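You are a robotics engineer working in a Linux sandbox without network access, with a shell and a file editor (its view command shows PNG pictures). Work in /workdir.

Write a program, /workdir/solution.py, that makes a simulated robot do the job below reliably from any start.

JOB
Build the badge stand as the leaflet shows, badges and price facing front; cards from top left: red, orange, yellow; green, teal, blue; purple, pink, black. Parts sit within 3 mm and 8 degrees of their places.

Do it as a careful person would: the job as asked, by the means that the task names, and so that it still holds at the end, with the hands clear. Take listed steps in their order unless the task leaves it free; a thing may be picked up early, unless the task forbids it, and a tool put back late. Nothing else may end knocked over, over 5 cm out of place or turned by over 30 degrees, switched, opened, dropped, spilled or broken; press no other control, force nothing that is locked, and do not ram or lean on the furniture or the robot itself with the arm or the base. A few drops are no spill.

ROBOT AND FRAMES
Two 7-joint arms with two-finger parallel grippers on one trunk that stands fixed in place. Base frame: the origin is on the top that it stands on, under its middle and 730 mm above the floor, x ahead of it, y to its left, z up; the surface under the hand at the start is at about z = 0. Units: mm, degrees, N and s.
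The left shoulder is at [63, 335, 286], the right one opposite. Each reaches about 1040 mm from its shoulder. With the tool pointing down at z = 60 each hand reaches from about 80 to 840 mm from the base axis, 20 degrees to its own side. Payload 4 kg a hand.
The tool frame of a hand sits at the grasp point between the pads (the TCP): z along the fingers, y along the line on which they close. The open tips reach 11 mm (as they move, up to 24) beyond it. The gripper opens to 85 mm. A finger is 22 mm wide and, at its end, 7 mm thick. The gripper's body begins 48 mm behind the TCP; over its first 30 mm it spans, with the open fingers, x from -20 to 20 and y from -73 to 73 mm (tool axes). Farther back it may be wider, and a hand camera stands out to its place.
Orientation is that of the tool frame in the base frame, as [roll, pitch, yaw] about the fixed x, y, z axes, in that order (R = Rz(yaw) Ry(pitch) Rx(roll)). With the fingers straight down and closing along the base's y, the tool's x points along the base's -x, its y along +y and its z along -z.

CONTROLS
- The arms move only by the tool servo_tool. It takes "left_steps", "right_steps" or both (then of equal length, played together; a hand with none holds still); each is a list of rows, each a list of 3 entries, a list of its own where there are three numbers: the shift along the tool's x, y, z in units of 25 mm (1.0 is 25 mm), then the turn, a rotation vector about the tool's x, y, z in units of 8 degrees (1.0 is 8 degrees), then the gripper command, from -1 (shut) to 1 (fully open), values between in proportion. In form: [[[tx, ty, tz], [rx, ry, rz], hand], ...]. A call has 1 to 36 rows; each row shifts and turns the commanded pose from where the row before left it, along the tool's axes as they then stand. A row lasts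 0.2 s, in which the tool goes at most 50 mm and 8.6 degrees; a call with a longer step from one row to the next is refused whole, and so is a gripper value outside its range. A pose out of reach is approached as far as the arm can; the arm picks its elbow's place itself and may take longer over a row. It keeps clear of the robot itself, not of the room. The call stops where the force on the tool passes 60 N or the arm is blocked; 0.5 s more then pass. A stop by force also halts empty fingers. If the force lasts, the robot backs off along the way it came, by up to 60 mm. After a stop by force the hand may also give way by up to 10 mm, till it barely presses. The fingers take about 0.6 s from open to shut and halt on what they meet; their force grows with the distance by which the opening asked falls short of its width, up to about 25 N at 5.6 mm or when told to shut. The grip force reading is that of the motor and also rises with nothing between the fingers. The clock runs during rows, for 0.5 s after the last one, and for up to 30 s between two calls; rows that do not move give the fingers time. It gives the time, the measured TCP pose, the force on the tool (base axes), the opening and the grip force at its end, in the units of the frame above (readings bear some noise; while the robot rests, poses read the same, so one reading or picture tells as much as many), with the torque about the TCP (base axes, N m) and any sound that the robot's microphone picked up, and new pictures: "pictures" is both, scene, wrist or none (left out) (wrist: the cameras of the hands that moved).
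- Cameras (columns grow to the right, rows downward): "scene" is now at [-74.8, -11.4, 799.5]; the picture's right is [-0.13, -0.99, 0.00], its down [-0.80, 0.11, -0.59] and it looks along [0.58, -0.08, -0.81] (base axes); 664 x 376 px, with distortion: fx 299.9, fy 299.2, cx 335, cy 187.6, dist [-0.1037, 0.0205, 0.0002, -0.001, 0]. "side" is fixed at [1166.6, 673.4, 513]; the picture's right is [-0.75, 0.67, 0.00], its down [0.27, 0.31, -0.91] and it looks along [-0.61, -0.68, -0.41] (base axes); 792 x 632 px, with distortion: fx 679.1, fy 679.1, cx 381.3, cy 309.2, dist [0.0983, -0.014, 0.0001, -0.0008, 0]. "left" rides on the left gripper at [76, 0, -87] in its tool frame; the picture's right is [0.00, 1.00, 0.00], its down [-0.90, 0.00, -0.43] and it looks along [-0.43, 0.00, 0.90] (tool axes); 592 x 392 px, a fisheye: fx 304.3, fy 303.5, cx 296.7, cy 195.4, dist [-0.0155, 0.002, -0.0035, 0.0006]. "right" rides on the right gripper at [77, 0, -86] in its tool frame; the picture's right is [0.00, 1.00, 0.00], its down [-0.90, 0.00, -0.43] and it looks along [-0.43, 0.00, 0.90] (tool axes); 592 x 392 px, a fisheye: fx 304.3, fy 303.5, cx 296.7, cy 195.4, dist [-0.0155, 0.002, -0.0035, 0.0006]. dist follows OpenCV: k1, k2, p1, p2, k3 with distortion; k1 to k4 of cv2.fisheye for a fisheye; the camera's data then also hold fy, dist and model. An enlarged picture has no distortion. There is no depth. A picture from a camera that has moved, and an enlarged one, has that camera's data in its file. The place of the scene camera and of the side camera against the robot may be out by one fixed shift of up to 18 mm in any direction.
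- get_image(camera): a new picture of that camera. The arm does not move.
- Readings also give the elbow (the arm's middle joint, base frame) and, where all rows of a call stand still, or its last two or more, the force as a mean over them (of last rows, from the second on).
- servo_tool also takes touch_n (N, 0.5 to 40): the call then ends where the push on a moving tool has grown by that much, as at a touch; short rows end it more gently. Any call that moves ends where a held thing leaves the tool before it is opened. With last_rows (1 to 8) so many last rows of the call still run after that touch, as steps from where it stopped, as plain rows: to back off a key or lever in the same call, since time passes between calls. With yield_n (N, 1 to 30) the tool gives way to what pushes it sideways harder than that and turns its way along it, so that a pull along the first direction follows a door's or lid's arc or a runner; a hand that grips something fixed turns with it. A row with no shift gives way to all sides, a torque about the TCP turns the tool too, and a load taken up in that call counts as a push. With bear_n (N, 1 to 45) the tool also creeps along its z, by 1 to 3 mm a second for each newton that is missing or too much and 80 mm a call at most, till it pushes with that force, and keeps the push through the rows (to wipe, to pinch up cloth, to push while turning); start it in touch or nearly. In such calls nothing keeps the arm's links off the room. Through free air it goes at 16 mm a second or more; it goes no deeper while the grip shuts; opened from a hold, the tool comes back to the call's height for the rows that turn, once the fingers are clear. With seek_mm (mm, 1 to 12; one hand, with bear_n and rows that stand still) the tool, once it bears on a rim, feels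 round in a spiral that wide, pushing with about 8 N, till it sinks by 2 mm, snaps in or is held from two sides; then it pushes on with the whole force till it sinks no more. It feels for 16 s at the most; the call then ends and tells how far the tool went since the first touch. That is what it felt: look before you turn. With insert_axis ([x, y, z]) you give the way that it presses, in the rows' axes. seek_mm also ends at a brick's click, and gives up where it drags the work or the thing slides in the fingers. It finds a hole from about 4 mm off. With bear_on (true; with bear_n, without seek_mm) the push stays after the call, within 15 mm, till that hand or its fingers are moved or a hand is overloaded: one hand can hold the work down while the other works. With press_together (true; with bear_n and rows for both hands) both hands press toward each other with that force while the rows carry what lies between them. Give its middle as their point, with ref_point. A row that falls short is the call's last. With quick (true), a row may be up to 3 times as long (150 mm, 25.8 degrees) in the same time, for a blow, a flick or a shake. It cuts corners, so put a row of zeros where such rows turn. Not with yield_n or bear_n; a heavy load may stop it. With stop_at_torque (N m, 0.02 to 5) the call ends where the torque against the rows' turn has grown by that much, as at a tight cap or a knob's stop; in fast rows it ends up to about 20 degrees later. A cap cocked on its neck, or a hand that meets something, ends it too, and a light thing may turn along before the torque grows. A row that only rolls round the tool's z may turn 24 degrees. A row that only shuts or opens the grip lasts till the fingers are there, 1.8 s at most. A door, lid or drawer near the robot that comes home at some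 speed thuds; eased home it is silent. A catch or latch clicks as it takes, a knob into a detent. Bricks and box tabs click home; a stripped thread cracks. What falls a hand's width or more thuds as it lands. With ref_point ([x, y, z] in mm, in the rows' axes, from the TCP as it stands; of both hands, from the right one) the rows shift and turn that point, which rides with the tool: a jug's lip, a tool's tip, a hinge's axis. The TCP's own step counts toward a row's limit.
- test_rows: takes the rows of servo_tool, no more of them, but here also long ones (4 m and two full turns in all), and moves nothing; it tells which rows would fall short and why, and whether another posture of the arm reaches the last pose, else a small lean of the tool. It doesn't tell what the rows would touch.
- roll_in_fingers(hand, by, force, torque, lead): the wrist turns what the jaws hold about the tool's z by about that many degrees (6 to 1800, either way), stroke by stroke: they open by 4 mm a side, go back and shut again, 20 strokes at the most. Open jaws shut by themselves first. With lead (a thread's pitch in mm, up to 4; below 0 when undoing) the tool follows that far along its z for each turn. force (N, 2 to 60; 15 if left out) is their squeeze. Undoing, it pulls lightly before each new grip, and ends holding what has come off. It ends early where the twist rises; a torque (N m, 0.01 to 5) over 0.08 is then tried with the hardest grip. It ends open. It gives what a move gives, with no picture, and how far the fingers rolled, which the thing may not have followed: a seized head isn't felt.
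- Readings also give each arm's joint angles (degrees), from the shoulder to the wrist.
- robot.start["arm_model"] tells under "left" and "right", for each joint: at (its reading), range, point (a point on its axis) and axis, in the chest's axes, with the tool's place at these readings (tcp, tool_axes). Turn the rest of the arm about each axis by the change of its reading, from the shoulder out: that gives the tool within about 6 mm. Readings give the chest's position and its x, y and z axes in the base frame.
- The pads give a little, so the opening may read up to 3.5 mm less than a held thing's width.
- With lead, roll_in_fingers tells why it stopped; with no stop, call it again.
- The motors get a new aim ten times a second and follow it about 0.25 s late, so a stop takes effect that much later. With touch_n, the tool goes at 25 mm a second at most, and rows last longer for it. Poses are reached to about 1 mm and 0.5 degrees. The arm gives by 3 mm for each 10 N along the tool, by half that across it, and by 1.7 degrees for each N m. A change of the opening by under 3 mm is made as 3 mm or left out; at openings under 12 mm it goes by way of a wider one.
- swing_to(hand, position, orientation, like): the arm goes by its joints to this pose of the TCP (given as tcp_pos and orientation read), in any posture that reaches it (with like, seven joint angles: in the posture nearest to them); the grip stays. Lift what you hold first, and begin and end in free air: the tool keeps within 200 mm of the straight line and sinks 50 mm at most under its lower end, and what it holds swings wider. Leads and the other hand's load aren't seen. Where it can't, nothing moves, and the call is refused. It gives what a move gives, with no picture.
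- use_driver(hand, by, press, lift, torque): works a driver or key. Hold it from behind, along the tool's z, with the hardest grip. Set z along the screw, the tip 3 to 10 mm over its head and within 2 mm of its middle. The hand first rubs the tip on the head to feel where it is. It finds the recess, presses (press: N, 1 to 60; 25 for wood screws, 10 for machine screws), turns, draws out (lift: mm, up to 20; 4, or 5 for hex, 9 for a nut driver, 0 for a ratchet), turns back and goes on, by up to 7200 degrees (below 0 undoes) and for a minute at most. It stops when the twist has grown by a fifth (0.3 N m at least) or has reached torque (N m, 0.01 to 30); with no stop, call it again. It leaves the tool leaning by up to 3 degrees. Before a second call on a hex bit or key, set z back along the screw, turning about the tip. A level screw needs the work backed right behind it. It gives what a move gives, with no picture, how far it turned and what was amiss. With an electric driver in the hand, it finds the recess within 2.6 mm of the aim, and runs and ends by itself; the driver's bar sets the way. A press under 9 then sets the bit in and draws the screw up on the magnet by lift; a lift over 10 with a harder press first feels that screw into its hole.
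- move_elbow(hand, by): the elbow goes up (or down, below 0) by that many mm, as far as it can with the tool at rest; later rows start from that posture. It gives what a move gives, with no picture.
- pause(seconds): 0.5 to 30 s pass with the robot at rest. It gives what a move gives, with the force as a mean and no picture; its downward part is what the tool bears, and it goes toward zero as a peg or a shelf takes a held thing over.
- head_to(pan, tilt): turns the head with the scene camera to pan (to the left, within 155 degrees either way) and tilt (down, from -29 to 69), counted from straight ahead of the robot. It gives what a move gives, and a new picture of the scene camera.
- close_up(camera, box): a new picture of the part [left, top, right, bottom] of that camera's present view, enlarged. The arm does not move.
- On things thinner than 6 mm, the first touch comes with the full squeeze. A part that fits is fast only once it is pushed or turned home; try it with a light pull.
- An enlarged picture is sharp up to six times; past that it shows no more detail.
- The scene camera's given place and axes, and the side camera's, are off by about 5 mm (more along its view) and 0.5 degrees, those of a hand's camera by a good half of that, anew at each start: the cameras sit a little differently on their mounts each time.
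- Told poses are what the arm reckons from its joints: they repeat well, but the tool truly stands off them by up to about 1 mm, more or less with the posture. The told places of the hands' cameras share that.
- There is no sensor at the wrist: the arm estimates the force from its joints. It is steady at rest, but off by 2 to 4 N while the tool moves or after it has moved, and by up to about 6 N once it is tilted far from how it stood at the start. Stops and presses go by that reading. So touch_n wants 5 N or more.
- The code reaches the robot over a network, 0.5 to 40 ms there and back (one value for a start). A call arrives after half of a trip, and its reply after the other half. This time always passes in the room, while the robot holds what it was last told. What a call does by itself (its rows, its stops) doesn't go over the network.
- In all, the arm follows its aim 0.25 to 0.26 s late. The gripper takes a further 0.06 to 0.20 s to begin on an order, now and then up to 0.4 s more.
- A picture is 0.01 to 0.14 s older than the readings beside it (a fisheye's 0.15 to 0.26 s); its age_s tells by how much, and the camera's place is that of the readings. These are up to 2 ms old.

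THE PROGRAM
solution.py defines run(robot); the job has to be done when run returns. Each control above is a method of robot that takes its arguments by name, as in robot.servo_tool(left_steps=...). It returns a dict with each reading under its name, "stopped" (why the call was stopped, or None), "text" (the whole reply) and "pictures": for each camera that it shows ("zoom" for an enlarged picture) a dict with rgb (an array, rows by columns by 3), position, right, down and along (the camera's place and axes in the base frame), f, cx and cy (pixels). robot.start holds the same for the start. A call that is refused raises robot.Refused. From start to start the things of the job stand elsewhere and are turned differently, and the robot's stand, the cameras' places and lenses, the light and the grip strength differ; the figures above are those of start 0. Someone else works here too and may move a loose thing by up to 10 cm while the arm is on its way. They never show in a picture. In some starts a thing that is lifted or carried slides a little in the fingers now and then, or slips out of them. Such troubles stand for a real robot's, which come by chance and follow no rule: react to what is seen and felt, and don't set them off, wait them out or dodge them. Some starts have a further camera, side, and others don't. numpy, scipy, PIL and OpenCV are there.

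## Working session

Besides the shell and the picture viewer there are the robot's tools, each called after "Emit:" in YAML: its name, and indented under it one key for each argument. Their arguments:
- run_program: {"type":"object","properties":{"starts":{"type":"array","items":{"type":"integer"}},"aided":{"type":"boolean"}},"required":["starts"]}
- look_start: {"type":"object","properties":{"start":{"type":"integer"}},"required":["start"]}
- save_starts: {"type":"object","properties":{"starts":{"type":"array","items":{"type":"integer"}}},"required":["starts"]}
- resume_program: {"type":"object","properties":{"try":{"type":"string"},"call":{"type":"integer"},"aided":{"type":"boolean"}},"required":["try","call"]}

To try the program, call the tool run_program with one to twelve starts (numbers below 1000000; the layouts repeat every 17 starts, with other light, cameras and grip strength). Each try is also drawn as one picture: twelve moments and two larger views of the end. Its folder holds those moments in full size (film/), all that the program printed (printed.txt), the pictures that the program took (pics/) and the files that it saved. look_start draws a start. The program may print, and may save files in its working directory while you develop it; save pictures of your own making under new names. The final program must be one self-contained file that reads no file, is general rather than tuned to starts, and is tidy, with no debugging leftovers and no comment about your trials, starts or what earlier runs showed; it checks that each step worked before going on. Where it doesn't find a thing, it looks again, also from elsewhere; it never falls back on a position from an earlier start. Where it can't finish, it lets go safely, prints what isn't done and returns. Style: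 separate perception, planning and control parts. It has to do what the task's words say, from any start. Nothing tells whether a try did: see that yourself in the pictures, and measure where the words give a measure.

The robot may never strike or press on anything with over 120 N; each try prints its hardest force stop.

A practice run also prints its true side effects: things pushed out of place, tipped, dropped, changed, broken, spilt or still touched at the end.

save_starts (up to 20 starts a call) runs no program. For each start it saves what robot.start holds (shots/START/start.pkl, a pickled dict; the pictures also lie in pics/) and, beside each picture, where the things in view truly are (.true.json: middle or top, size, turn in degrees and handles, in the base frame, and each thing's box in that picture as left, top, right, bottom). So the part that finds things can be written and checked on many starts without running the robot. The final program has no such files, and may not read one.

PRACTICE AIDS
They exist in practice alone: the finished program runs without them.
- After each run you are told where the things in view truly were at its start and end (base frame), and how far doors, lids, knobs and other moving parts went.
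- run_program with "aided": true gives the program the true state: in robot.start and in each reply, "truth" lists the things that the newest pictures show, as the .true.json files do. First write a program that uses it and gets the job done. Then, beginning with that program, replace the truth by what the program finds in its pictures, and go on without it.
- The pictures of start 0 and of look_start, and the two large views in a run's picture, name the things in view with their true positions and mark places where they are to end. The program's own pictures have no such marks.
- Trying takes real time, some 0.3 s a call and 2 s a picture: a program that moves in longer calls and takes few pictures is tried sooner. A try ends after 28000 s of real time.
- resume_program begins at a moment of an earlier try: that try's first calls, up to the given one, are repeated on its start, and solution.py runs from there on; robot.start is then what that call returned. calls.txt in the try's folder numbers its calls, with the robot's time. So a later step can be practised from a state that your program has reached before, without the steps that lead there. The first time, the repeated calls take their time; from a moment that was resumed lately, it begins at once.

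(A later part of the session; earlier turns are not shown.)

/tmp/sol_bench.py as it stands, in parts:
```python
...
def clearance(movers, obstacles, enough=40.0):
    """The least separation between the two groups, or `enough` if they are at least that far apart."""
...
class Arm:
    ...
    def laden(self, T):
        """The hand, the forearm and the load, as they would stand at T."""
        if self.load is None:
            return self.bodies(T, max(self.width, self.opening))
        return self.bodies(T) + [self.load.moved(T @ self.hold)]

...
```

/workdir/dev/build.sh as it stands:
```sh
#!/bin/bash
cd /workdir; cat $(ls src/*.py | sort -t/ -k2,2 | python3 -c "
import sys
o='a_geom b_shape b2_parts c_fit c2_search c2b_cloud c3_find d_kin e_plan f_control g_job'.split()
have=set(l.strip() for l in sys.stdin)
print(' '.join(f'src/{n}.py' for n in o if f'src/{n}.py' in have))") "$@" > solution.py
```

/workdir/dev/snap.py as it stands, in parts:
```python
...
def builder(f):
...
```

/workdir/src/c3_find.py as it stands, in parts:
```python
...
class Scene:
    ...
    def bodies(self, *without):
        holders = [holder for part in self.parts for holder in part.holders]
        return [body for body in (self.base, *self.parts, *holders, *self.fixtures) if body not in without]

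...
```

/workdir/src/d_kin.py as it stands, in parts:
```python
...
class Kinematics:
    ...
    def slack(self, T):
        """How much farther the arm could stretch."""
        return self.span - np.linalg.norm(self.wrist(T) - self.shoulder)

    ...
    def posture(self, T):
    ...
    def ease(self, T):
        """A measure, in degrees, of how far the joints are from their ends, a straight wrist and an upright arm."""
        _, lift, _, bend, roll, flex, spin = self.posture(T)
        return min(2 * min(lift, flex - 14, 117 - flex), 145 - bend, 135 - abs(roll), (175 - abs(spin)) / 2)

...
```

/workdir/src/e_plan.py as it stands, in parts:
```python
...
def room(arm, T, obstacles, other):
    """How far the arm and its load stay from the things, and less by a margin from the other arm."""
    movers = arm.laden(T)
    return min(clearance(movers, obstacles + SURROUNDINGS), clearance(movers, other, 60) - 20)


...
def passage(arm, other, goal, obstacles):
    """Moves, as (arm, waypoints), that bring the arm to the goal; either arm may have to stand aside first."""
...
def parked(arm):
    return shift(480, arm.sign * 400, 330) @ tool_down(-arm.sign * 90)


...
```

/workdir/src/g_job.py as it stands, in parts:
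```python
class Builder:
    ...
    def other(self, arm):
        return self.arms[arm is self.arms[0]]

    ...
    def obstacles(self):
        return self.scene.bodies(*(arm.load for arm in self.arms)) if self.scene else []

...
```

```bash
cd /workdir; cat src/d_kin.py src/b_shape.py; cat dev/t_grip2.py; cat dev/gaps.py dev/drops.py dev/resume.py
```

```text
# ============================================================================
# Planning: postures, paths, grips and viewpoints.
# ============================================================================

LIFT = 22.0
STAND_OFF = 90.0
OPEN_AIR = 310.0
HIGH_HOVER = 12.0
LOW_HOVER = 4.0
FIRM_DOUBT = (0.8, 0.4, 0.8, 0.3, 0.6, 0.3)
HOLD_DOUBT = (2.0, 0.5, 2.0, 0.4, 2.0, 0.4)
STANDING_DOUBT = (1.5, 1.5, 0.8, 1.5, 0.1, 1.0)
LYING_DOUBT = (2.0, 2.0, 0.8, 0.3, 0.3, 0.6)
SLID_DOUBT = (3.0, 0.6, 3.0, 0.5, 5.0, 0.5)
JAW_ROOM = (7.5, 5.5, 4.0)
SEATED_MM = 2.5
SEATED_DEGREES = 6.0
# Furniture may stand on either side of the table, so the hands go out there only well above its top.
SURROUNDINGS = [Body("furniture", block((-200, side * 450, -730), (1200, side * 1200, 170)), np.eye(4))
                for side in (-1, 1)]


class Kinematics:
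    """One arm's reach, and its joint angles when the elbow stands over the line from shoulder to wrist."""

    def __init__(self, start, hand):
        model = start["arm_model"][hand]
        chest = pose(np.array(start["chest axes"], float).T, start["chest position"])
        points = apply(chest, [*model["point"], model["tcp"]])
        self.shoulder, elbow, wrist, tip = points[1::2]
        self.upper = np.linalg.norm(elbow - self.shoulder)
        self.span = self.upper + np.linalg.norm(wrist - elbow)
        self.wrist_back = np.linalg.norm(tip - wrist)
        self.spin_sign = np.sign(np.dot(model["axis"][6], tip - wrist))
        self.signs = vec(np.sign(model["axis"][0][2]), 1, 1, 1, self.spin_sign, 1, self.spin_sign)

    def wrist(self, T):
        return T[:3, 3] - self.wrist_back * T[:3, 2]

    def slack(self, T):
        """How much farther the arm could stretch."""
        return self.span - np.linalg.norm(self.wrist(T) - self.shoulder)

    def elbow(self, T):
        line = self.wrist(T) - self.shoulder
        length = min(np.linalg.norm(line), self.span)
        along = (length ** 2 + self.upper ** 2 - (self.span - self.upper) ** 2) / (2 * length)
        up = unit(np.cross(np.cross(line, Z), line))
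        return self.shoulder + along * unit(line) + math.sqrt(max(self.upper ** 2 - along ** 2, 0)) * up

    def eased(self, T, slack=15.0):
        """T, with the wrist swung about the fingers toward the shoulder as far as it takes to reach it."""
        for _ in range(45):
            if self.slack(T) >= slack:
                break
            T = pose(turn(np.cross(-T[:3, 2], self.shoulder - T[:3, 3]), 1)[:3, :3] @ T[:3, :3], T[:3, 3])
        return T

    def posture(self, T):
        wrist, elbow = self.wrist(T), self.elbow(T)
        bearing = math.degrees(math.atan2(wrist[1] - self.shoulder[1], wrist[0] - self.shoulder[0]))
        links = apply(turn(Z, -bearing), [elbow - self.shoulder, wrist - elbow])
        upper, fore = np.degrees(np.arctan2(links[:, 0], links[:, 2]))
        R = turn(Y, -fore) @ turn(Z, -bearing) @ T
        hand = np.degrees(np.arctan2([R[1, 2], math.hypot(*R[:2, 2]), -R[2, 1]], [R[0, 2], R[2, 2], R[2, 0]]))
        return self.signs * vec(bearing, upper, 0, (fore - upper) % 360, *hand)

    def ease(self, T):
        """A measure, in degrees, of how far the joints are from their ends, a straight wrist and an upright arm."""
        _, lift, _, bend, roll, flex, spin = self.posture(T)
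        return min(2 * min(lift, flex - 14, 117 - flex), 145 - bend, 135 - abs(roll), (175 - abs(spin)) / 2)

    def reaches(self, T, slack=8.0, ease=17.0):
        """Whether T can be held with room to spare."""
        return self.slack(T) >= slack and self.ease(T) >= ease and \
            clearance([Body("hand", hand_shape(85), T)], SURROUNDINGS, 2) >= 2

    def line(self, A, B):
        """The way from A to B as a function of 0 to 1, turning the wrist the way its joint allows."""
        spin = self.spin_sign * (self.posture(B)[6] - self.posture(A)[6]) if gap(A, B)[1] > 30 else 0.0
        step = untwist(inv(A) @ B @ turn(Z, -spin))
        whirl = np.linalg.norm(step[3:] + spin * Z) + 0.2 * min(np.linalg.norm(step[3:]), abs(spin))
        return (lambda s: A @ twist(step * s) @ turn(Z, spin * s)), np.linalg.norm(step[:3]), whirl

    def rows(self, start, waypoints, pace):
        """Poses one row apart through the waypoints, starting and ending each stretch gently."""
        poses = []
        for A, B in zip([start] + waypoints, waypoints):
            way, length, whirl = self.line(A, B)
            effort = max(length / pace, whirl / 7.5)
            speeds = np.ones(max(1, math.ceil(effort)))
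            if length > 30 and pace > 20 or whirl > 12:
                speeds = np.concatenate([[0.4], np.ones(max(1, math.ceil(effort - 0.7))), [0.3]])
            poses += [way(s) for s in np.cumsum(speeds) / speeds.sum()]
        return poses


def look_pose(target, distance, heading, dip, above=8.0):
    """The tool pose whose camera sees the target from that far, `dip` below level and `above` its middle."""
    T = tool_down(heading, 90 - dip - 25.5 + above)
    sight = apply(turn(Z, heading) @ turn(Y, dip), X)
    return shift(*(np.asarray(target, float) - distance * sight - T[:3, :3] @ CAMERA_MOUNT[:3, 3])) @ T


# ============================================================================
# Shapes: the edges that a camera can measure and the boxes that fill the room.
# ============================================================================


class Shape:
    """Edges cut into short probes, each with its two faces, plus the outline's long edges whole, plus solid boxes."""

    PROBE = 6.0
    WIDE = 50.0

    def __init__(self):
        self.rows = []
        self.outline = []
        self.boxes = []
        self.table = None

    def edge(self, a, b, face1, face2, widths=(WIDE, WIDE), dark=(0, 0, 0), trim=0.8):
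        """An edge between two faces of the given widths; `dark` points to its darker side."""
        a, b = np.asarray(a, float), np.asarray(b, float)
        length = np.linalg.norm(b - a)
        trim = min(trim / length, 0.25)
        cuts = np.linspace(trim, 1 - trim, max(1, int(length / self.PROBE + 0.37)) + 1)
        for s, t in zip(cuts, cuts[1:]):
            self.rows.append(np.concatenate([a + s * (b - a), a + t * (b - a), face1, face2, dark, widths]))

    def solid(self, low, high):
        low, high = np.asarray(low, float), np.asarray(high, float)
        self.boxes.append(((low + high) / 2, np.abs(high - low) / 2))

    def plate(self, outline, thickness, foot=True):
        """A plate along x and z; the outline (x, z) runs anticlockwise from the foot's left end."""
        corners = [vec(x, 0, z) for x, z in outline]
        sides = list(zip(corners, corners[1:] + corners[:1]))
        normals = [np.cross(unit(b - a), -Y) for a, b in sides]
        lengths = [np.linalg.norm(b - a) for a, b in sides]
        half = Y * thickness / 2
        for i, (a, b) in enumerate(sides):
            if lengths[i] > 2 and (foot or i > 0):
                for s in (-1, 1):
                    self.edge(a + s * half, b + s * half, normals[i], s * Y, (thickness, self.WIDE))
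            if lengths[i] > 10:
                self.outline += [(a + s * half, b + s * half) for s in ((-1, 1) if thickness > 4 else (0,))]
            if normals[i - 1] @ (b - a) < 0 and (foot or i > 1):
                self.edge(a - half, a + half, normals[i - 1], normals[i], (lengths[i - 1], lengths[i]))

    def frame(self, centre, u, v, face):
        """The four edges of a dark opening, or of a print, with half sides u and v."""
        for side, run in ((u, v), (-u, v), (v, u), (-v, u)):
            yield centre + side - run, centre + side + run, face, -unit(side)

    def slot(self, centre, u, v):
        for a, b, face, inward in self.frame(centre, u, v, Z):
            self.edge(a, b, face, face, dark=inward, trim=0.5)

    def ring(self, centre, radius, face, hole=False, count=12):
        for angle in np.arange(count) * 2 * math.pi / count:
            out = vec(math.cos(angle), math.sin(angle), 0)
            run = np.cross(Z, out) * radius * 0.2
            mid = centre + out * radius * 0.994
            self.edge(mid - run, mid + run, face, face, dark=-out * hole, trim=0)

    def probes(self, eye):
        """Rows of (start, end, face 1, face 2, dark side, face widths) for an eye in this frame."""
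        if self.table is None:
            self.table = np.array(self.rows)
        return self.table

    def landmarks(self):
        """The probes that lie the same from wherever they are seen."""
        return self.probes(None)

    def tracing(self):
        """Points all along the outline, and the way that it runs at each."""
        samples = [(point, unit(b - a)) for a, b in self.outline
                   for point in np.linspace(a, b, 2 + int(np.linalg.norm(b - a) / 14))]
        return tuple(np.array(column) for column in zip(*samples))

    def solids(self):
        return np.array([box[0] for box in self.boxes]), np.array([box[1] for box in self.boxes])

    def corners(self):
        signs = np.array(list(itertools.product((-1, 1), repeat=3)))
        return np.vstack([centre + signs * half for centre, half in self.boxes])

    def ball(self):
        low, high = self.corners.min(0), self.corners.max(0)
        return (low + high) / 2, np.linalg.norm(high - low) / 2


class Rod(Shape):
    """A chamfered round post, whose outline depends on where it is seen from."""

    def __init__(self, radius, length, chamfer):
        super().__init__()
        self.radius, self.length, self.chamfer = radius, length, chamfer
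        self.solid((-radius, -radius, 0), (radius, radius, length))
        self.outline = [apply(turn(Z, angle), [(radius, 0, 0), (radius, 0, length)]) for angle in range(0, 360, 60)]

    def probes(self, eye):
        seen = Shape()
        near = unit(vec(eye[0], eye[1], 0))
        side = np.cross(Z, near)
        grazing = self.radius / max(math.hypot(eye[0], eye[1]), self.radius * 1.01)
        for s in (-1, 1):
            out = self.radius * (grazing * near + s * math.sqrt(1 - grazing ** 2) * side)
            seen.edge(out + Z * 2 * self.chamfer, out + Z * (self.length - 2 * self.chamfer), near, near)
        for end, outward in ((Z * self.length, Z), (Z * 0, -Z)):
            facing = unit(eye - end) @ outward
            if facing > 0.15:
                seen.ring(end, self.radius - self.chamfer, outward)
                continue
            for angle in np.radians([-50, -25, 0, 25, 50]):
                out = math.cos(angle) * near + math.sin(angle) * side
                mid = end + out * self.radius - self.chamfer * (outward if facing < -0.7 else out)
                run = np.cross(Z, out) * 0.8
                seen.edge(mid - run, mid + run, out, out, trim=0)
        return seen.probes(eye)

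    def landmarks(self):
        top = Shape()
        top.ring(Z * self.length, self.radius - self.chamfer / 2, Z)
        return top.landmarks()


class Body:
    """A thing with a shape and a believed pose."""

    def __init__(self, name, shape, at):
        self.name, self.shape, self.pose = name, shape, at

    def moved(self, to):
        return Body(self.name, self.shape, to)

    def corners(self):
        return apply(self.pose, self.shape.corners)

    def bounds(self):
        corners = self.corners()
        return corners.min(0), corners.max(0)

    def covers(self, points, inset=0.0):
        """Which points lie over the body, if it is a single level block."""
        return (np.abs(apply(inv(self.pose), points)[..., :2]) <= self.shape.corners[:, :2].max(0) - inset).all(-1)


def separation(a, b):
    """A lower bound of the distance between two bodies; negative where they overlap."""
    T = inv(a.pose) @ b.pose
    R = T[:3, :3]
    crossed = np.cross(np.eye(3)[:, None], R.T[None]).reshape(9, 3)
    axes = np.vstack([np.eye(3), R.T, unit(crossed[np.linalg.norm(crossed, axis=1) > 0.05])])
    (ca, ha), (cb, hb) = a.shape.solids, b.shape.solids
    apart = np.abs((ca @ axes.T)[:, None] - (apply(T, cb) @ axes.T)[None])
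    return (apart - (ha @ np.abs(axes.T))[:, None] - (hb @ np.abs(axes @ R).T)[None]).max(-1).min()


def clearance(movers, obstacles, enough=40.0):
    """The least separation between the two groups, or `enough` if they are at least that far apart."""
    least = enough
    for a in movers:
        low, high = a.bounds()
        for b in obstacles:
            other_low, other_high = b.bounds()
            if max((low - other_high).max(), (other_low - high).max()) < least:
                least = min(least, separation(a, b))
    return least


def block(low, high):
    shape = Shape()
    shape.solid(low, high)
    return shape


import sys,time;sys.path.insert(0,'/workdir/dev');from snap import *
import os,itertools
def case(run,lost,rec):
    B,st=builder(f'{run}/lost{lost}');S=B.scene;p=S.parts[st['lost'][0]];seat=B.seats[st['lost'][1]]
    cache=f'/tmp/pose_{run}_{rec}.npy'
    if not os.path.exists(cache):
        S2,p2,pics,s2=load_rec(f'/workdir/runs/{run}/rec{rec}.pkl');c=s2['region'];c=c[0] if isinstance(c,tuple) else c
        p2.pose=next(S2.suspects(p2,pics,s2['usual'],c));S2.confirm(p2,pics);np.save(cache,p2.pose)
    p.pose=np.load(cache)
    for x in B.arms: x.aim=parked(x);x.load=None;x.opening=85
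    return B,S,p,seat
def old(run,i,k):
    B,_=builder('016_start42/seat03');S,p,pics,st=load_rec(recs(run)[i]);cache=f'/tmp/pose_{run}_{i}.npy'
    if not os.path.exists(cache):
        p.pose=next(S.suspects(p,pics,st['usual'],st['region'][0]));S.confirm(p,pics);np.save(cache,p.pose)
    p.pose=np.load(cache);B.scene=S;B.steps=leaflet_steps(S.base)
    for s in B.seats[:k]: s.part=next((q for q in S.parts if s.suits(q) and gap(q.pose,s.goal())[0]<8),None)
    for x in B.arms: x.aim=parked(x);x.load=None;x.opening=85
    return B,S,p,B.seats[k]
CASES=[('017_start49',592,606),('017_start52',555,569),('017_start52',597,610),('017_start54',None,741),('017_start50',587,604),('017_start50',842,858),('017_start51',685,701),('017_start48',600,614),('017_start54',761,777),('017_start49',405,419),('013_start16',0,5),('016_start40',0,0)]
def get(a):
    c=CASES[a]
    if c[1] is None: c=(c[0],max(n for n in (int(f.split('lost')[-1][:-4]) for f in glob.glob(f'/workdir/runs/{c[0]}/lost*')) if n<c[2]),c[2])
    return c,(old if c[0]<'017' else case)(*c)
if __name__=='__main__':
  for a in sys.argv[1:]:
    c,(B,S,p,seat)=get(int(a));t=time.time()
    d=choose_grip(B.arms,p,seat,S);t1=time.time()
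    gr=d or choose_rescue(B.arms,[p],seat,S);t2=time.time()
    print(a,c,p.name,p.middle.round(),'direct',d and d.tool[:3,3],f'{t1-t:.1f}s {t2-t1:.1f}s')
    if gr:
        o=B.other(gr.arm);h,at=next(hand_overs(gr,o,seat,S),(None,None))
        gr.arm.load,gr.arm.hold=p,inv(gr.tool);gr.arm.aim=gr.at(p.pose);gr.arm.readings[gr.arm.side+'_gripper_width']=gr.width
        W=way_out(gr.arm,S.bodies(p))[-1]
        print('  rescue',gr.arm.side,gr.width,gr.opening,'tip',apply(gr.tool,Z*fingertip(gr.width)),'dir',gr.tool[:3,2],'lean',round(180-tilt_of(gr.at(p.pose))),'taker',h and h.tool[:3,3],'meet',h and at[:3,3].round(),'out',(W-gr.arm.aim)[:3,3],'route',bool(route(gr.arm,W,parked(gr.arm),S.bodies(p),o.laden(o.aim))),flush=True)
    else:
        t=time.time();r=next(shoves(B.arms,p,S),None);print('  drag',r and (r[0].side,r[1][:3,3],r[1][:3,2],r[2]),f'{time.time()-t:.0f}s',flush=True)
        if r:
            p.pose=shift(*r[2])@p.pose;gr=choose_rescue(B.arms,[p],seat,S);print('   then',gr and gr.width)


# dev only: let parts fall beside their seats, into the stand
_rng=[None];_dropped={}
_IN=Builder.install
def _install(self,grip,seat):
    if _rng[0] is None: _rng[0]=np.random.default_rng(int(self.arms[0].robot.start['pictures']['left']['rgb'].sum())%100000)
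    arm,rng=grip.arm,_rng[0]
    if seat.name not in _dropped and rng.random()<GAP_P.get(seat.kind.name,0):
        _dropped[seat.name]=1
        goals=[shift(rng.choice([-1,1])*rng.uniform(12,34),rng.uniform(-25,25),rng.uniform(5,70))@seat.goal(HIGH_HOVER)@inv(arm.hold) for _ in range(6)]
        if self.reach(arm,*goals) is not None:
            part,arm.load=arm.load,None;_say(' DROP',part.name,part.middle)
            arm.opening=min(85,grip.width+14);arm.follow([],5)
            raise Mislaid(part,'was dropped for practice')
    return _IN(self,grip,seat)
Builder.install=_install
GAP_P={'card':.25,'dowel':.3,'price slate':.4}


# dev only: open the fingers on purpose somewhere on the way, to practise the recovery
_rng=np.random.default_rng(int(abs(np.sum(np.array(range(1,4))))) )
_dropped={}
_IN=Builder.install
def _install(self,grip,seat):
    global _rng
    if not _dropped: _rng=np.random.default_rng(int(self.arms[0].robot.start['pictures']['left']['rgb'].sum())%100000);_dropped[0]=1
    arm=grip.arm
    if seat.name not in _dropped and _rng.random()<DROP_P.get(seat.kind.name,0):
        _dropped[seat.name]=1
        moves=passage(arm,self.other(arm),seat.goal(HIGH_HOVER)@inv(arm.hold),self.obstacles())
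        if moves:
            for m,path in moves[:-1]: m.journey(path,2)
            rows=arm.kin.rows(arm.aim,moves[-1][1],45.)
            k=int(_rng.integers(1,len(rows)));arm.follow(rows[:k],0)
            part,arm.load=arm.load,None;_say(' DROP',part.name,part.middle)
            arm.opening=min(85,grip.width+25);arm.follow(rows[k:k+2],4)
            raise Mislaid(part,'was dropped for practice')
    return _IN(self,grip,seat)
Builder.install=_install
DROP_P={'cheek':.35,'plain rail':.3,'drilled rail':.3,'card':.2,'dowel':.4,'header':.6,'price slate':.7}
_RL=Builder.release;_leant=[]
def _release(self,arm,opening):
    part=arm.load
    if part.kind is CARD and not _leant and _rng.random()<LEAN_P and part.stands and part.pose[2,3]>45:
        _leant.append(1);_say(' LEANBACK',part.name)
        arm.move([raised(part.pose,0.5)@turn(X,-9)@inv(arm.hold)],2,pace=4,touch_n=8)
    return _RL(self,arm,opening)
Builder.release=_release
LEAN_P=.12


def _resume(robot):
    st=_pickle.load(open('/workdir/runs/'+RESUME_FILE+'.pkl','rb'))
    b=_restore(robot,st);part,seat=b.scene.parts[st['lost'][0]],b.seats[st['lost'][1]]
    b.arms[0].readings.update({k:v for k,v in robot.start.items() if k not in('pictures','truth','arm_model')})
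    for a in b.arms: a.aim=a.pose;_say('start',a.side,a.pose[:3,3],a.width)
    try:
        b.find_again(part,seat);seat.take(part);b.fill(seat)
    except Trouble as e: print(e)
    b.stand_clear();print('seated' if seat.part else 'NOT seated')
_run=_resume
RESUME_FILE='022_start61/lost403'
```

```bash
cd /workdir; cat runs/029_start67/printed.txt | tr '\n' ';' | cut -c1-1800; echo; grep -v "fit[0-9]" runs/029_start67/trace.txt | grep -v "inspect\|   err\|SITS True" | cut -c1-200 | awk '{n=$1; gsub(/\[/,"",n); if (n+0>=440 && n+0<=500) print}' | uniq -c | head -50
```

```text
the plain rail is not where it was; looking for it;the red card was dropped for practice; looking for it;the red card had to be shifted; looking for it;the red card had to be shifted; looking for it;there is no grip for the red card;the yellow card was dropped for practice; looking for it;the yellow card had to be shifted; looking for it;the yellow card is not to be seen;there is no grip for the red card;there is no grip for the yellow card;there is no grip for the red card;there is no grip for the yellow card;the teal card was dropped for practice; looking for it;the blue card was dropped for practice; looking for it;the blue card had to be shifted; looking for it;the blue card is not to be seen;there is no grip for the red card;there is no grip for the yellow card;there is no grip for the blue card;there is no grip for the red card;there is no grip for the yellow card;there is no grip for the blue card;there is no grip for the yellow card;there is no grip for the blue card;there is no grip for the blue card;the dowel was dropped for practice; looking for it;the dowel was dropped for practice; looking for it;the dowel is not to be seen;there is no grip for the blue card;there is no grip for the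 right dowel;there is no grip for the right dowel;there is no grip for the right dowel;there is no grip for the right dowel;there is no grip for the right dowel;not done: red card, yellow card, blue card, right dowel, header;

      1 [440 t=1165]   text: heard: thud
      1 [440 t=1165]  LOOKING for yellow card [537.1   81.82 186.02] lost440
      1 [455 t=1193]    plausible 7 -19/0.28 1/0.44 5/0.49 1/0.45 6/0.49 -15/0.36 1/0.44 0/0.42
      1 [455 t=1193]    plausible 7 (71, 0.89, [542.0, 59.0, 65.0]) (50, 0.84, [541.0, 59.0, 64.0]) (48, 0.73, [542.0, 58.0, 66.0]) 50/0.84 39/0.76 43/0.75 71/0.89 11/0.55 18/0.57 6/0.50 15/0.57 30/0.57 29/0.
      1 [466 t=1246]    plausible 5 (73, 0.72, [542.0, 60.0, 65.0]) (64, 0.74, [541.0, 59.0, 65.0]) (49, 0.65, [541.0, 59.0, 64.0]) 73/0.72 49/0.65 64/0.74 43/0.61
      1 [466 t=1246]   wayup True [541.51  59.52  64.81] y [-0.99  0.16  0.03] z [-0.02  0.01 -1.  ]
      1 [466 t=1246]  FOUND yellow card [541.51  59.52  64.81] x [-0.16 -0.99 -0.  ] z [-0.02  0.01 -1.  ] TRUE yellow badge card [544.0, 58.0, 64.0] yaw 81.0 tilt 1 z [29.0, 99.0]
      1 [466 t=1246]  REVIEW
      1 [478 t=1274]  REVIEWED True
      1 [478 t=1274]  RESCUE
      1 [478 t=1274]  SHOVE yellow card
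      1 [481 t=1310]   call left stop: stopped in row 26 (left hand): the force on the tool changed pos [542.1  63.1 124.1] F [1.9 0.8 1.8] w 0.0
      1 [482 t=1314]   call left stop: stopped in row 22 (left hand): the force on the tool changed pos [630.7  55.1 104.3] F [0.7 0.3 0.9] w 0.0
      1 [483 t=1318] TROUBLE in rescue Mislaid the yellow card had to be shifted
      1 [483 t=1318]  LOOKING for yellow card [630.96  51.23  99.8 ] lost483
      6 [483 t=1318]   NOREACH left 1
      1 [483 t=1318]   NOREACH right 1
      5 [483 t=1318]   NOREACH left 1
      2 [483 t=1318]   NOREACH right 1
     10 [483 t=1318]   NOREACH left 1
      4 [483 t=1318]   NOREACH right 1
      5 [483 t=1318]   NOREACH left 1
      2 [483 t=1318]   NOREACH right 1
      5 [483 t=1318]   NOREACH left 1
      2 [483 t=1318]   NOREACH right 1
      1 [483 t=1318] TROUBLE in find_again Trouble the yellow card is not to be seen
      1 [483 t=1318] TROUBLE in fill Trouble the yellow card is not to be seen
      1 [483 t=1318]   NOREACH left 1
      1 [483 t=1318]   NOREACH right 1
      1 [483 t=1318] SEAT red card
      1 [483 t=1318]  RESCUE
      1 [483 t=1318]  SHOVE red card
      1 [483 t=1318] TROUBLE in rescue Trouble there is no grip for the red card
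      1 [483 t=1318] TROUBLE in fill Trouble there is no grip for the red card
      1 [483 t=1318]   NOREACH left 1
      1 [483 t=1318]   NOREACH right 1
      1 [483 t=1318] SEAT yellow card
      1 [483 t=1318]  RESCUE
      1 [483 t=1318] TROUBLE in rescue Trouble there is no grip for the yellow card
      1 [483 t=1318] TROUBLE in fill Trouble there is no grip for the yellow card
      1 [483 t=1318]   NOREACH left 1
      1 [483 t=1318]   NOREACH right 1
      1 [483 t=1318] SEAT red card
      1 [483 t=1318]  RESCUE
      1 [483 t=1318]  SHOVE red card
      1 [483 t=1318] TROUBLE in rescue Trouble there is no grip for the red card
      1 [483 t=1318] TROUBLE in fill Trouble there is no grip for the red card
      1 [483 t=1318]   NOREACH left 1
      1 [483 t=1318]   NOREACH right 1
      1 [483 t=1318] SEAT yellow card
```

```bash
cd /workdir; cat src/c2b_cloud.py; cat dev/bench.py dev/snap.py dev/rec.py dev/show_rec.py
```

```text
def resembles(seen, colour):
    """Which of the colours seen could be that one, in other light or in shade."""
    ratio = np.log(seen / colour)
    level = ratio.mean(-1)
    return (level < 0.7) & (np.abs(ratio - ratio[..., 1:2]).max(-1) < 0.2 + 0.08 * np.abs(level))


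def distinct(poses, shape):
    """The poses without those that put the shape's outline where an earlier one did."""
    given = []
    for T in poses:
        here = apply(T, shape.tracing[0])
        if all(np.linalg.norm(here[:, None] - there, axis=-1).min(1).mean() > 3 for there in given):
            given.append(here)
            yield T


class EdgeCloud:
    """The cells of a region where several pictures agree on an edge, to search it for a shape that lies anyhow.

    If the thing's colour is known, edges that do not border on that colour count for little.
    """

    CELL = 2.5

    def __init__(self, pictures, low, high, known, colour):
        self.low = low
        axes = [np.arange(a, b, self.CELL, dtype=np.float32) for a, b in zip(low, high)]
        grid = np.stack(np.meshgrid(*axes, indexing="ij"), -1)
        fields = [self.new_edges(picture, known, colour) for picture in pictures]
        busy = sum(np.abs(self.look_up(picture, field, grid)) for picture, field in zip(pictures, fields)) > 1.9
        self.points = grid[busy].astype(float)
        self.runs, self.strengths = self.agreement(pictures, fields)
        self.cells = np.zeros((*busy.shape, 3), np.float32)
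        self.cells[busy] = self.runs * self.strengths[:, None] ** (1 / 8)
        self.cells = np.pad(self.cells, ((0, 1), (0, 1), (0, 1), (0, 0)))

    @staticmethod
    def new_edges(picture, known, colour):
        """The edges that no known thing accounts for: their strength, with twice their normal's angle as the phase."""
        plain = [kind.shape for kind in (BASE, CHEEK, RAIL, DRILLED)]
        field = Survey.edge_field(picture, [body for body in known if body.shape not in plain])
        uu, uv, vv, new = np.moveaxis(field, -1, 0).copy()
        for body in known:
            cv2.polylines(new, np.stack(Probes(picture, body, known).ends, 1).round().astype(np.int32), False, 0, 4)
        if colour is not None:
            new *= 0.4 + 0.6 * ndimage.maximum_filter(ndimage.minimum_filter(resembles(picture.rgb + 3, colour), 2), 9)
        steepness = (uu + vv) / (1.001 - uu - vv) + 1e-6
        crest = (steepness / ndimage.maximum_filter(steepness, 5)) ** 0.25
        return np.pad(new * crest * (uu - vv + 2j * uv), ((0, 1), (0, 1)))

    @staticmethod
    def look_up(picture, field, points):
        u, v = np.moveaxis(np.clip(picture.project(points).round(), -1, picture.size).astype(int), -1, 0)
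        return field[v, u]

    def agreement(self, pictures, fields):
        """For each point the direction of the edge that most pictures see there, and how surely they do."""
        normals, weights = [], []
        for picture, field in zip(pictures, fields):
            edge, uv = self.look_up(picture, field, self.points), picture.project(self.points)
            across = np.stack([np.cos(np.angle(edge) / 2), np.sin(np.angle(edge) / 2)], 1)
            normals.append(unit(np.stack([((picture.project(self.points + axis) - uv) * across).sum(1)
                                          for axis in (X, Y, Z)], 1)))
            weights.append(np.abs(edge))
        runs, votes = np.zeros_like(self.points), np.zeros(len(self.points))
        for a, b in itertools.combinations(normals, 2):
            run = unit(np.cross(a, b))
            vote = sum(w * np.exp(-((n * run).sum(1) / 0.15) ** 2) for n, w in zip(normals, weights))
            runs[vote > votes], votes = run[vote > votes], np.maximum(vote, votes)
        return runs, np.clip((votes - 1.5) / 3, 0, 1)

    def lines(self, count):
        """The plainest straight edges, as pairs of end points; each is grown from the strongest cell that is left."""
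        points, runs, weights = (a[self.strengths > 0.2] for a in (self.points, self.runs, self.strengths))
        lines = []
        while len(lines) < 5 * count and weights.any():
            near = np.arange(len(points)) == weights.argmax()
            middle, run = points[near][0], runs[near][0]
            for reach in (12, 30, 70, 300):
                along = (points - middle) @ run
                aside = np.linalg.norm(points - middle - np.outer(along, run), axis=1)
                inside = (aside < 3.6) & (np.abs(runs @ run) > 0.95) & (np.abs(along) < reach) & (weights > 0)
                stops = np.sort([-1e3, 0, 1e3, *along[inside]])
                breaks = np.flatnonzero(np.diff(stops) > 12)
                start, end = stops[breaks[stops[breaks] < 0][-1] + 1], stops[breaks[stops[breaks] >= 0][0]]
                if end - start < min(reach, 16):
                    break
                near |= inside & (along >= start) & (along <= end)
                middle = np.average(points[near], 0, weights[near])
                run = np.linalg.svd((points[near] - middle) * weights[near, None], full_matrices=False)[2][0]
            along = (points - middle) @ run
            along = np.clip(along, along[near].min(), along[near].max())
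            lines.append((weights[near].sum(), middle + along.min() * run, middle + along.max() * run))
            aside = np.linalg.norm(points - middle - np.outer(along, run), axis=1)
            weights[near | (aside < 7) & (np.abs(runs @ run) > 0.9)] = 0
        return [line[1:] for line in sorted(lines, key=lambda line: -line[0])[:count]]

    def scores(self, poses, points, runs):
        """How well edges through these points, both the level and the upright ones, show at each pose."""
        R = poses[:, :3, :3].transpose(0, 2, 1).astype(np.float32)
        cells = np.rint((points.astype(np.float32) @ R + (poses[:, None, :3, 3] - self.low)) / self.CELL).astype(int)
        i, j, k = np.moveaxis(np.clip(cells, -1, np.array(self.cells.shape[:3]) - 1), -1, 0)
        shown = (self.cells[i, j, k] * (runs.astype(np.float32) @ R)).sum(-1) ** 8
        ways = [np.abs(runs @ axis) > 0.7 for axis in (X, Z)]
        return np.prod([shown[:, way].mean(1) + 0.1 for way in ways if way.any()], 0)

    def candidates(self, shape):
        """Poses, likeliest first: each of the shape's long edges is laid on each line, slid along it and rolled."""
        points, runs = shape.tracing
        found = []
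        for line, edge, way in itertools.product(self.lines(60), shape.outline, (1, -1)):
            seen, length = (np.linalg.norm(b - a) for a, b in (line, edge))
            if 0.3 * length < seen < length + 25:
                back, play = inv(spanning(*edge[::way])), abs(length - seen) / 2 + 3
                count = int(1.6 * np.linalg.norm(apply(back, points)[:, 1:], axis=1).max())
                rolls = np.tile(np.eye(4), (count, 1, 1))
                rolls[:, :3, :3] = Rotation.from_rotvec(np.outer(np.arange(count) * math.tau / count, X)).as_matrix()
                slides = np.array([shift(x) for x in np.arange(-play, play + 1, 3)])
                poses = (spanning(*line) @ slides[:, None] @ rolls @ back).reshape(-1, 4, 4)
                scores = self.scores(poses, points, runs)
                found.append((scores.max(), poses[scores.argmax()]))
        return distinct([T for _, T in sorted(found, key=lambda candidate: -candidate[0])], shape)


import sys,time,re;sys.path.insert(0,'/workdir/dev');from rec import *
# first look of every loss in a run: rank of the true place among the suspects
def cases(run):
    for d in sorted(glob.glob(f'/workdir/runs/{run}*')):
        L=open(d+'/trace.txt').read().splitlines();rs=recs(d.split('/')[-1])
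        for i,l in enumerate(L):
            if 'LOOKING' in l:
                c=int(l[1:].split()[0]);f=next((r for r in rs if int(r.split('rec')[-1][:-4])>c),None)
                if f: yield f
only=sys.argv[2].split(',') if len(sys.argv)>2 else ['']
for f in cases(sys.argv[1]):
    S,p,pics,st=load_rec(f)
    if not any(o in p.name or o in f for o in only): continue
    key={'cheek':'cheek','dowel':'dowel','header':'header'}.get(p.name,p.name.replace(' card',' badge'))
    tr=[np.array(v['centre']) for k,v in st['truth'].items() if key in k]
    t=time.time();out=[]
    import itertools
    for T in itertools.islice(distinct(S.suspects(p,pics,st['usual'],st['region']),p.shape),3):
        m=apply(T,p.kind.middle);out.append(m)
    print(f[14:],p.name,f'{time.time()-t:.0f}s',[x.round().astype(int).tolist() for x in tr],'|',*[('*' if tr and min(np.linalg.norm(m-x) for x in tr)<6 else '')+str(m.round().astype(int).tolist()).replace(' ','') for m in out[:6]],flush=True)
import sys,time;sys.path.insert(0,'/workdir/dev');from rec import *
def builder(f):
    st=pickle.load(open('/workdir/runs/'+f+'.pkl','rb'))
    class R: start=st['start']
    B=Builder(R());B.arms[0].readings.update(st['readings']);B.scene=scene_of(st['scene']);B.steps=leaflet_steps(B.scene.base)
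    for p,q in zip(B.scene.parts,st['scene']['parts']): p.anchor=q[5]
    for x,i in zip(B.seats,st['seats']): x.part=None if i is None else B.scene.parts[i]
    for a,(aim,op,m) in zip(B.arms,st['arms']): a.aim,a.opening,a.mount.pose=aim,op,m
    return B,st
import pickle,sys,glob,numpy as np
sys.path.insert(0,'/workdir/dev');from refit import *
def scene_of(st):
    K={k.name:k for k in KIT};S=Scene.__new__(Scene);S.base=Part(BASE,st['base']);S.mistaken=[];S.parts=[]
    S.mat=boxed('mat',*st['mat']);S.ground=[S.mat,Body('table',block((-200,-1000,-40),(1200,1000,0)),np.eye(4))]
    S.fixtures=[Part(LEAFLET,T) for T in st['fixtures']]
    for k,n,T,hs,tint,por in st['parts']:
        p=Part(K[k],T);p.name,p.tint=n,tint;p.colour=None if tint is None else tint*vec(185,170,145)
        for h,H in zip(p.holders,hs): h.pose=H
        S.parts.append(p)
    for p,c in zip(S.parts,st.get('colours',())): p.colour=c
    return S
def load_rec(f):
    st=pickle.load(open(f,'rb'));S=scene_of(st['scene']);pics=[]
    for p in st['pics']:
        q=Picture(p['data'],Body('m',None,p['mount']),[boxed('screen',b,T) for b,T in p['screens']]);q.stance.pose=p['stance'];pics.append(q)
    return S,S.parts[st['part']],pics,st
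def recs(run): return sorted(glob.glob(f'/workdir/runs/{run}/rec*.pkl'),key=lambda f:int(f.split('rec')[-1][:-4]))
import sys;sys.path.insert(0,'/workdir/dev');from rec import *
# show_rec.py file [n]  : pictures of a recover call
f=sys.argv[1];S,p,pics,st=load_rec(f)
ims=[np.clip(q.rgb[...,::-1],0,255).astype(np.uint8) for q in pics][:int(sys.argv[2]) if len(sys.argv)>2 else 6]
mont(ims,3,scale=float(sys.argv[3]) if len(sys.argv)>3 else 1)
print(p.name,[i.shape for i in ims],{k:(v['centre'],v['yaw'],v['tilt']) for k,v in st['truth'].items() if p.name.split()[0] in k})
```

```bash
cd /workdir; grep -v "fit[0-9]" runs/029_start67/trace.txt | grep -v "inspect\|   err\|SITS True\|NOREACH\|no grip\|RESCUE" | cut -c1-200 | awk '{n=$1; gsub(/\[/,"",n); if (n+0>=483) print}' | uniq | grep -v "SEAT\|SHOVE red\|pick \|held\|pressed" | head -70; sed -n '/^ *48[0-9]/p' runs/029_start67/calls.txt | cut -c1-200
```

```text
[483 t=1318] TROUBLE in rescue Mislaid the yellow card had to be shifted
[483 t=1318]  LOOKING for yellow card [630.96  51.23  99.8 ] lost483
[483 t=1318] TROUBLE in find_again Trouble the yellow card is not to be seen
[483 t=1318] TROUBLE in fill Trouble the yellow card is not to be seen
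[485 t=1357]   SWING left [ -9.  16.   1.  83.  -0.  81. -80.] [ -9.  16.   0.  83.  -0.  81. -81.]
[506 t=1395]   call left stop: stopped in row 9 (left hand): the force on the tool changed  pos [564.2 -46.8 174.9] F [ 1.1 -0.4  0.8] w 1.6
[519 t=1419]   call left stop: stopped in row 13 (left hand): the force on the tool changed pos [563.1 -45.3 175.4] F [1.3 0.  0.9] w 1.6
[532 t=1445]   call left stop: stopped in row 12 (left hand): the force on the tool changed pos [563.3 -46.  175.1] F [ 1.3 -0.6  0.8] w 1.6
[545 t=1472]   call left stop: stopped in row 12 (left hand): the force on the tool changed pos [563.6 -45.6 175. ] F [0.4 0.4 1.7] w 1.6
[552 t=1486] DONE green card [-0.35  0.1   0.43 -0.12  0.04 -0.03] TRUE green badge card [566.0, -48.0, 118.0] yaw 90.0 tilt 6 z [83.0, 153.0]
[560 t=1504]  DROP teal card [595.76  11.7  150.68]
[561 t=1505]  LOOKING for teal card [594.48  11.83 115.71] lost561
[575 t=1532]   ELBOW left [ 22.  54. -13.  37.   4.  93. 120.] [ 26.  55.   0.  35.  -6.  94. 124.]
[575 t=1532]   call left stop: out of reach pos [612.5  21.4 220. ] F [1.1 0.8 0. ] w 85.1
[578 t=1541]   ELBOW right [ 16.  17.  36.  84. -10.  82. -70.] [ -9.  16.   0.  84.   0.  81. -81.]
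[578 t=1541]   call right stop: out of reach pos [ 479.5 -400.2  329.7] F [ 0.   0.8 -0.6] w 84.9
[580 t=1544]    plausible 7 17/0.35 7/0.45 -8/0.38 6/0.41 -33/0.26 -19/0.32 4/0.39 4/0.41
[580 t=1544]    plausible 7 (179, 0.92, [652.0, 11.0, 37.0]) (174, 0.93, [652.0, 11.0, 36.0]) (174, 0.93, [652.0, 11.0, 36.0]) -17/0.49 174/0.93 174/0.93 -17/0.49 -17/0.49 173/0.94 66/0.44 19/0.35 0/0
[581 t=1576]   ELBOW left [ 14.  17.  33.  84.  -9.  81. -71.] [ -9.  16.   0.  83.  -0.  81. -81.]
[581 t=1576]   call left stop: out of reach pos [479.9 399.8 330.8] F [1.5 0.6 0.4] w 85.1
[592 t=1603]   ELBOW right [ 17.  17.  36.  84. -10.  82. -70.] [ -9.  16.   0.  84.  -0.  81. -81.]
[592 t=1603]   call right stop: out of reach pos [ 479.5 -399.7  330.9] F [ 0.5  1.7 -0.2] w 84.9
[594 t=1606]    plausible 5 (139, 0.87, [652.0, 11.0, 35.0]) (137, 0.84, [652.0, 11.0, 35.0]) 139/0.87 -10/0.48 137/0.84 -5/0.50
[594 t=1606]   wayup True [652.08  11.15  34.91] y [-0. -0.  1.] z [1.   0.01 0.  ]
[594 t=1606]  FOUND teal card [652.08  11.15  34.91] x [-0.01  1.    0.  ] z [1.   0.01 0.  ] TRUE teal badge card [652.0, 10.0, 32.0] yaw 90.0 tilt 90 z [29.0, 35.0]
[594 t=1606]  REVIEW
[596 t=1615]   ELBOW left [  8.  16.  24.  84.  -7.  81. -74.] [ -9.  16.   0.  83.  -0.  81. -81.]
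[596 t=1615]   call left stop: out of reach pos [480.4 400.  329.9] F [0.7 0.9 1. ] w 85.1
[607 t=1635]   ELBOW right [ 17.  17.  36.  84. -10.  82. -71.] [ -8.  16.   0.  83.   0.  81. -82.]
[607 t=1635]   call right stop: out of reach pos [ 479.5 -399.1  330.8] F [0.6 2.3 0.5] w 84.9
[609 t=1638]  REVIEWED True
[617 t=1662]   clasp True 56 55.9 2.4
[622 t=1678]    plausible 2 (58, 0.81, [534.0, -164.0, 259.0]) (45, 0.69, [534.0, -164.0, 260.0]) (6, 0.62, [534.0, -164.0, 260.0]) 58/0.81 2/0.58 45/0.69 6/0.62
[622 t=1678]   wayup True [ 534.01 -163.64  259.43] y [-0.03  1.    0.09] z [-0.94  0.   -0.34]
[622 t=1678]   shown [-0.94  0.   -0.34] hold [ 0.82  0.52 -1.75  0.97  0.1   0.15]
[633 t=1711]   HANDED True right [ 0.    0.   82.76] [ 0.  0. -1.] w 1.6 F [-0.2 -1.3 -0.6]
[648 t=1738] DONE teal card [-0.43  0.1   0.33 -0.    0.2   0.02] TRUE teal badge card [566.0, 15.0, 118.0] yaw 90.0 tilt 6 z [83.0, 153.0]
[657 t=1761]  DROP blue card [528.11  78.79 183.52]
[658 t=1762]   text: heard: thud
[658 t=1762]  LOOKING for blue card [526.95  78.91 148.54] lost658
[676 t=1806]    plausible 7 -17/0.31 -6/0.29 -8/0.43 -3/0.35 -41/0.28 -23/0.36 -5/0.30 -4/0.32
[676 t=1806]    plausible 7 (64, 0.82, [538.0, 81.0, 68.0]) (62, 0.82, [538.0, 82.0, 68.0]) (31, 0.51, [538.0, 76.0, 68.0]) 21/0.64 64/0.82 8/0.43 29/0.60 22/0.60 62/0.82 -0/0.44 31/0.51 30/0.51 14/0.
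[688 t=1863]    plausible 5 (98, 0.85, [538.0, 81.0, 69.0]) (94, 0.88, [538.0, 81.0, 69.0]) (63, 0.66, [538.0, 81.0, 69.0]) 94/0.88 40/0.59 98/0.85 63/0.66
[688 t=1863]   wayup True [538.22  81.2   68.76] y [-0.96  0.02  0.29] z [-0.3  -0.1  -0.95]
[688 t=1863]  FOUND blue card [538.22  81.2   68.76] x [ 0.01 -0.99  0.1 ] z [-0.3  -0.1  -0.95] TRUE blue badge card [541.0, 80.0, 68.0] yaw 90.0 tilt 18 z [31.0, 105.0]
[688 t=1863]  REVIEW
[703 t=1907]  REVIEWED True
[703 t=1907]  SHOVE blue card
[708 t=1953] TROUBLE in rescue Mislaid the blue card had to be shifted
[708 t=1953]  LOOKING for blue card [545.24  46.21 102.02] lost708
[708 t=1953] TROUBLE in find_again Trouble the blue card is not to be seen
[708 t=1953] TROUBLE in fill Trouble the blue card is not to be seen
[710 t=1988]   SWING left [-10.  16.   0.  83.  -0.  81. -80.] [ -9.  16.   0.  83.  -0.  81. -81.]
[731 t=2022] DONE purple card [ 0.34  0.1   0.16 -0.26  0.06  0.03] TRUE purple badge card [612.0, -46.0, 88.0] yaw 90.0 tilt 6 z [53.0, 123.0]
[751 t=2055] DONE pink card [ 0.11  0.32  0.16  0.57  0.07 -0.15] TRUE plain rail [606.0, 15.0, 53.0] yaw -90.0 tilt 0 z [42.0, 64.0]
[771 t=2084] DONE black card [-0.23  0.38  0.42  0.53 -0.01 -0.05] TRUE stepped cheek [560.0, 113.0, 66.0] yaw 180.0 tilt 0 z [18.0, 113.0]
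[771 t=2084] DONE red card None 
[773 t=2092] DONE red card None 
[773 t=2092] DONE yellow card None 
[781 t=2111]  DROP dowel [ 482.8  -102.7   236.75]
[782 t=2113]   text: heard: thud
[782 t=2113]  LOOKING for dowel [ 482.43 -102.69  184.75] lost782
[794 t=2143]   ELBOW left [ 42.  35. -24.  73.  24.  71. 112.] [ 55.  33.   0.  72.   9.  68. 122.]
[794 t=2143]   call left stop: out of reach pos [ 418.6 -103.2  247.9] F [0.7 0.  1.1] w 85.1
[800 t=2159]    plausible 7 -12/0.21 0/0.00 -11/0.21 0/0.00 -14/0.23 -10/0.23 0/0.00 0/0.00
[800 t=2159]    plausible 7 (81, 0.67, [419.0, -101.0, 12.0]) (10, 0.51, [354.0, -95.0, 9.0]) 65/0.47 -12/0.36 9/0.43 -10/0.27 -13/0.28 10/0.51 -3/0.34 9/0.45 -21/0.34 -4/0.38 28/0.40 15/0.34
[811 t=2199]    plausible 5 (75, 0.75, [419.0, -101.0, 13.0]) 75/0.75
[811 t=2199]   wayup True [ 418.56 -101.13   12.77] y [ 0.02  1.   -0.  ] z [ 0.99 -0.02  0.14]
[811 t=2199]  FOUND dowel [ 418.56 -101.13   12.77] x [ 0.14 -0.   -0.99] z [ 0.99 -0.02  0.14] TRUE dowel post [419.0, -102.0, 13.0] yaw 91.0 tilt 98 z [-1.0, 27.0]
[811 t=2199]  REVIEW
480 1303.5 s servo_tool
481 1309.6 s servo_tool
482 1314.3 s servo_tool
483 1317.5 s servo_tool
484 1349.0 s servo_tool
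485 1357.4 s swing_to
486 1360.2 s servo_tool
487 1360.2 s close_up
488 1361.2 s servo_tool
489 1363.1 s servo_tool
```

```bash
cd /workdir; dev/build.sh; cat > /tmp/a.py <<'E'
import sys;sys.path.insert(0,'/workdir/dev');from snap import *
for f in ('lost483','lost708'):
    B,st=builder('029_start67/'+f)
    for a in B.arms:
        print(a.side,a.aim[:3,3],a.aim[:3,2],a.aim[:3,0],a.opening,a.width,'ease',a.kin.ease(a.aim),'slack',a.kin.slack(a.aim),a.kin.posture(a.aim).round(),'room',room(a,a.aim,B.obstacles(),B.other(a).laden(B.other(a).aim)))
    a=B.arms[0];print(clearance(a.bodies(a.aim,85),B.obstacles()))
    a.opening=85
    print(passage(a,B.arms[1],parked(a),B.obstacles()))
E
python3 /tmp/a.py; cat dev/refit.py
```

```text
left [621.08  71.83 195.67] [ 0.07 -0.18 -0.98] [-0.05 -0.98  0.18] 0 0.0 ease 49.8434488853736 slack 118.22736671920086 [21. 42.  0. 67. -9. 64. 75.] room -34.55961213075312
right [628.43 -32.69 224.31] [-0.11  0.07 -0.99] [ 0.86 -0.5  -0.13] 85.0 84.9 ease 39.738561960974835 slack 25.007869528270135 [ 25.  57.   0.  30.  -6.  97. -56.] room -34.55961213075313
40.0
None
left [554.18  45.91 203.63] [-0.18  0.   -0.98] [ 0.98  0.   -0.18] 0 0.0 ease 56.81869605443711 slack 73.49210083398248 [ 28.  48.   0.  52.  -5.  89. -27.] room -19.781069877210875
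right [639.38 -51.92 229.07] [-0.11  0.06 -0.99] [ 0.86 -0.5  -0.13] 85.0 84.9 ease 36.41428780163244 slack 21.657752081630065 [ 23.  57.   0.  28.  -6.  99. -54.] room -19.781069877210825
18.945547043749677
None
import pickle,sys,numpy as np
sys.path.insert(0,'/workdir/dev');from viz import *
g=load(*'a_geom b_shape b2_parts c_fit c2_search c2b_cloud c3_find d_kin e_plan f_control g_job'.split());globals().update(g)
np.set_printoptions(suppress=True,precision=2,linewidth=200)
KINDS={k.name:k for k in (*KIT,BASE,LEAFLET)}
def boxed(name,boxes,at):
    s=Shape();s.boxes=boxes;return Body(name,s,at)
def reload(f):
    st=pickle.load(open(f,'rb'));pics=[];free={}
    for p,sp in zip(st['pics'],st['stances']):
        if p['data'].get('jpg') is not None: p['data']['rgb']=cv2.imdecode(p['data']['jpg'],1)
        q=Picture(p['data'],Body('m',None,p['mount']),[boxed('screen',b,T) for b,T in p['screens']]);q.stance.pose=p['stance'];pics.append(q)
        q.stance=next((o.stance for o in pics if np.allclose(o.stance.pose,q.stance.pose)),q.stance)
        if sp is not None: free[q.stance]=sp
    bodies=[]
    for n,T,sp in st['bodies']:
        b=Part(KINDS[n],T) if n in KINDS else Body(n,bodies[0].kind.holder,T);bodies.append(b)
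        if sp is not None: free[b]=sp
    others=[boxed(n,b,T) for n,T,b in st['others']]
    return pics,bodies,free,others
```

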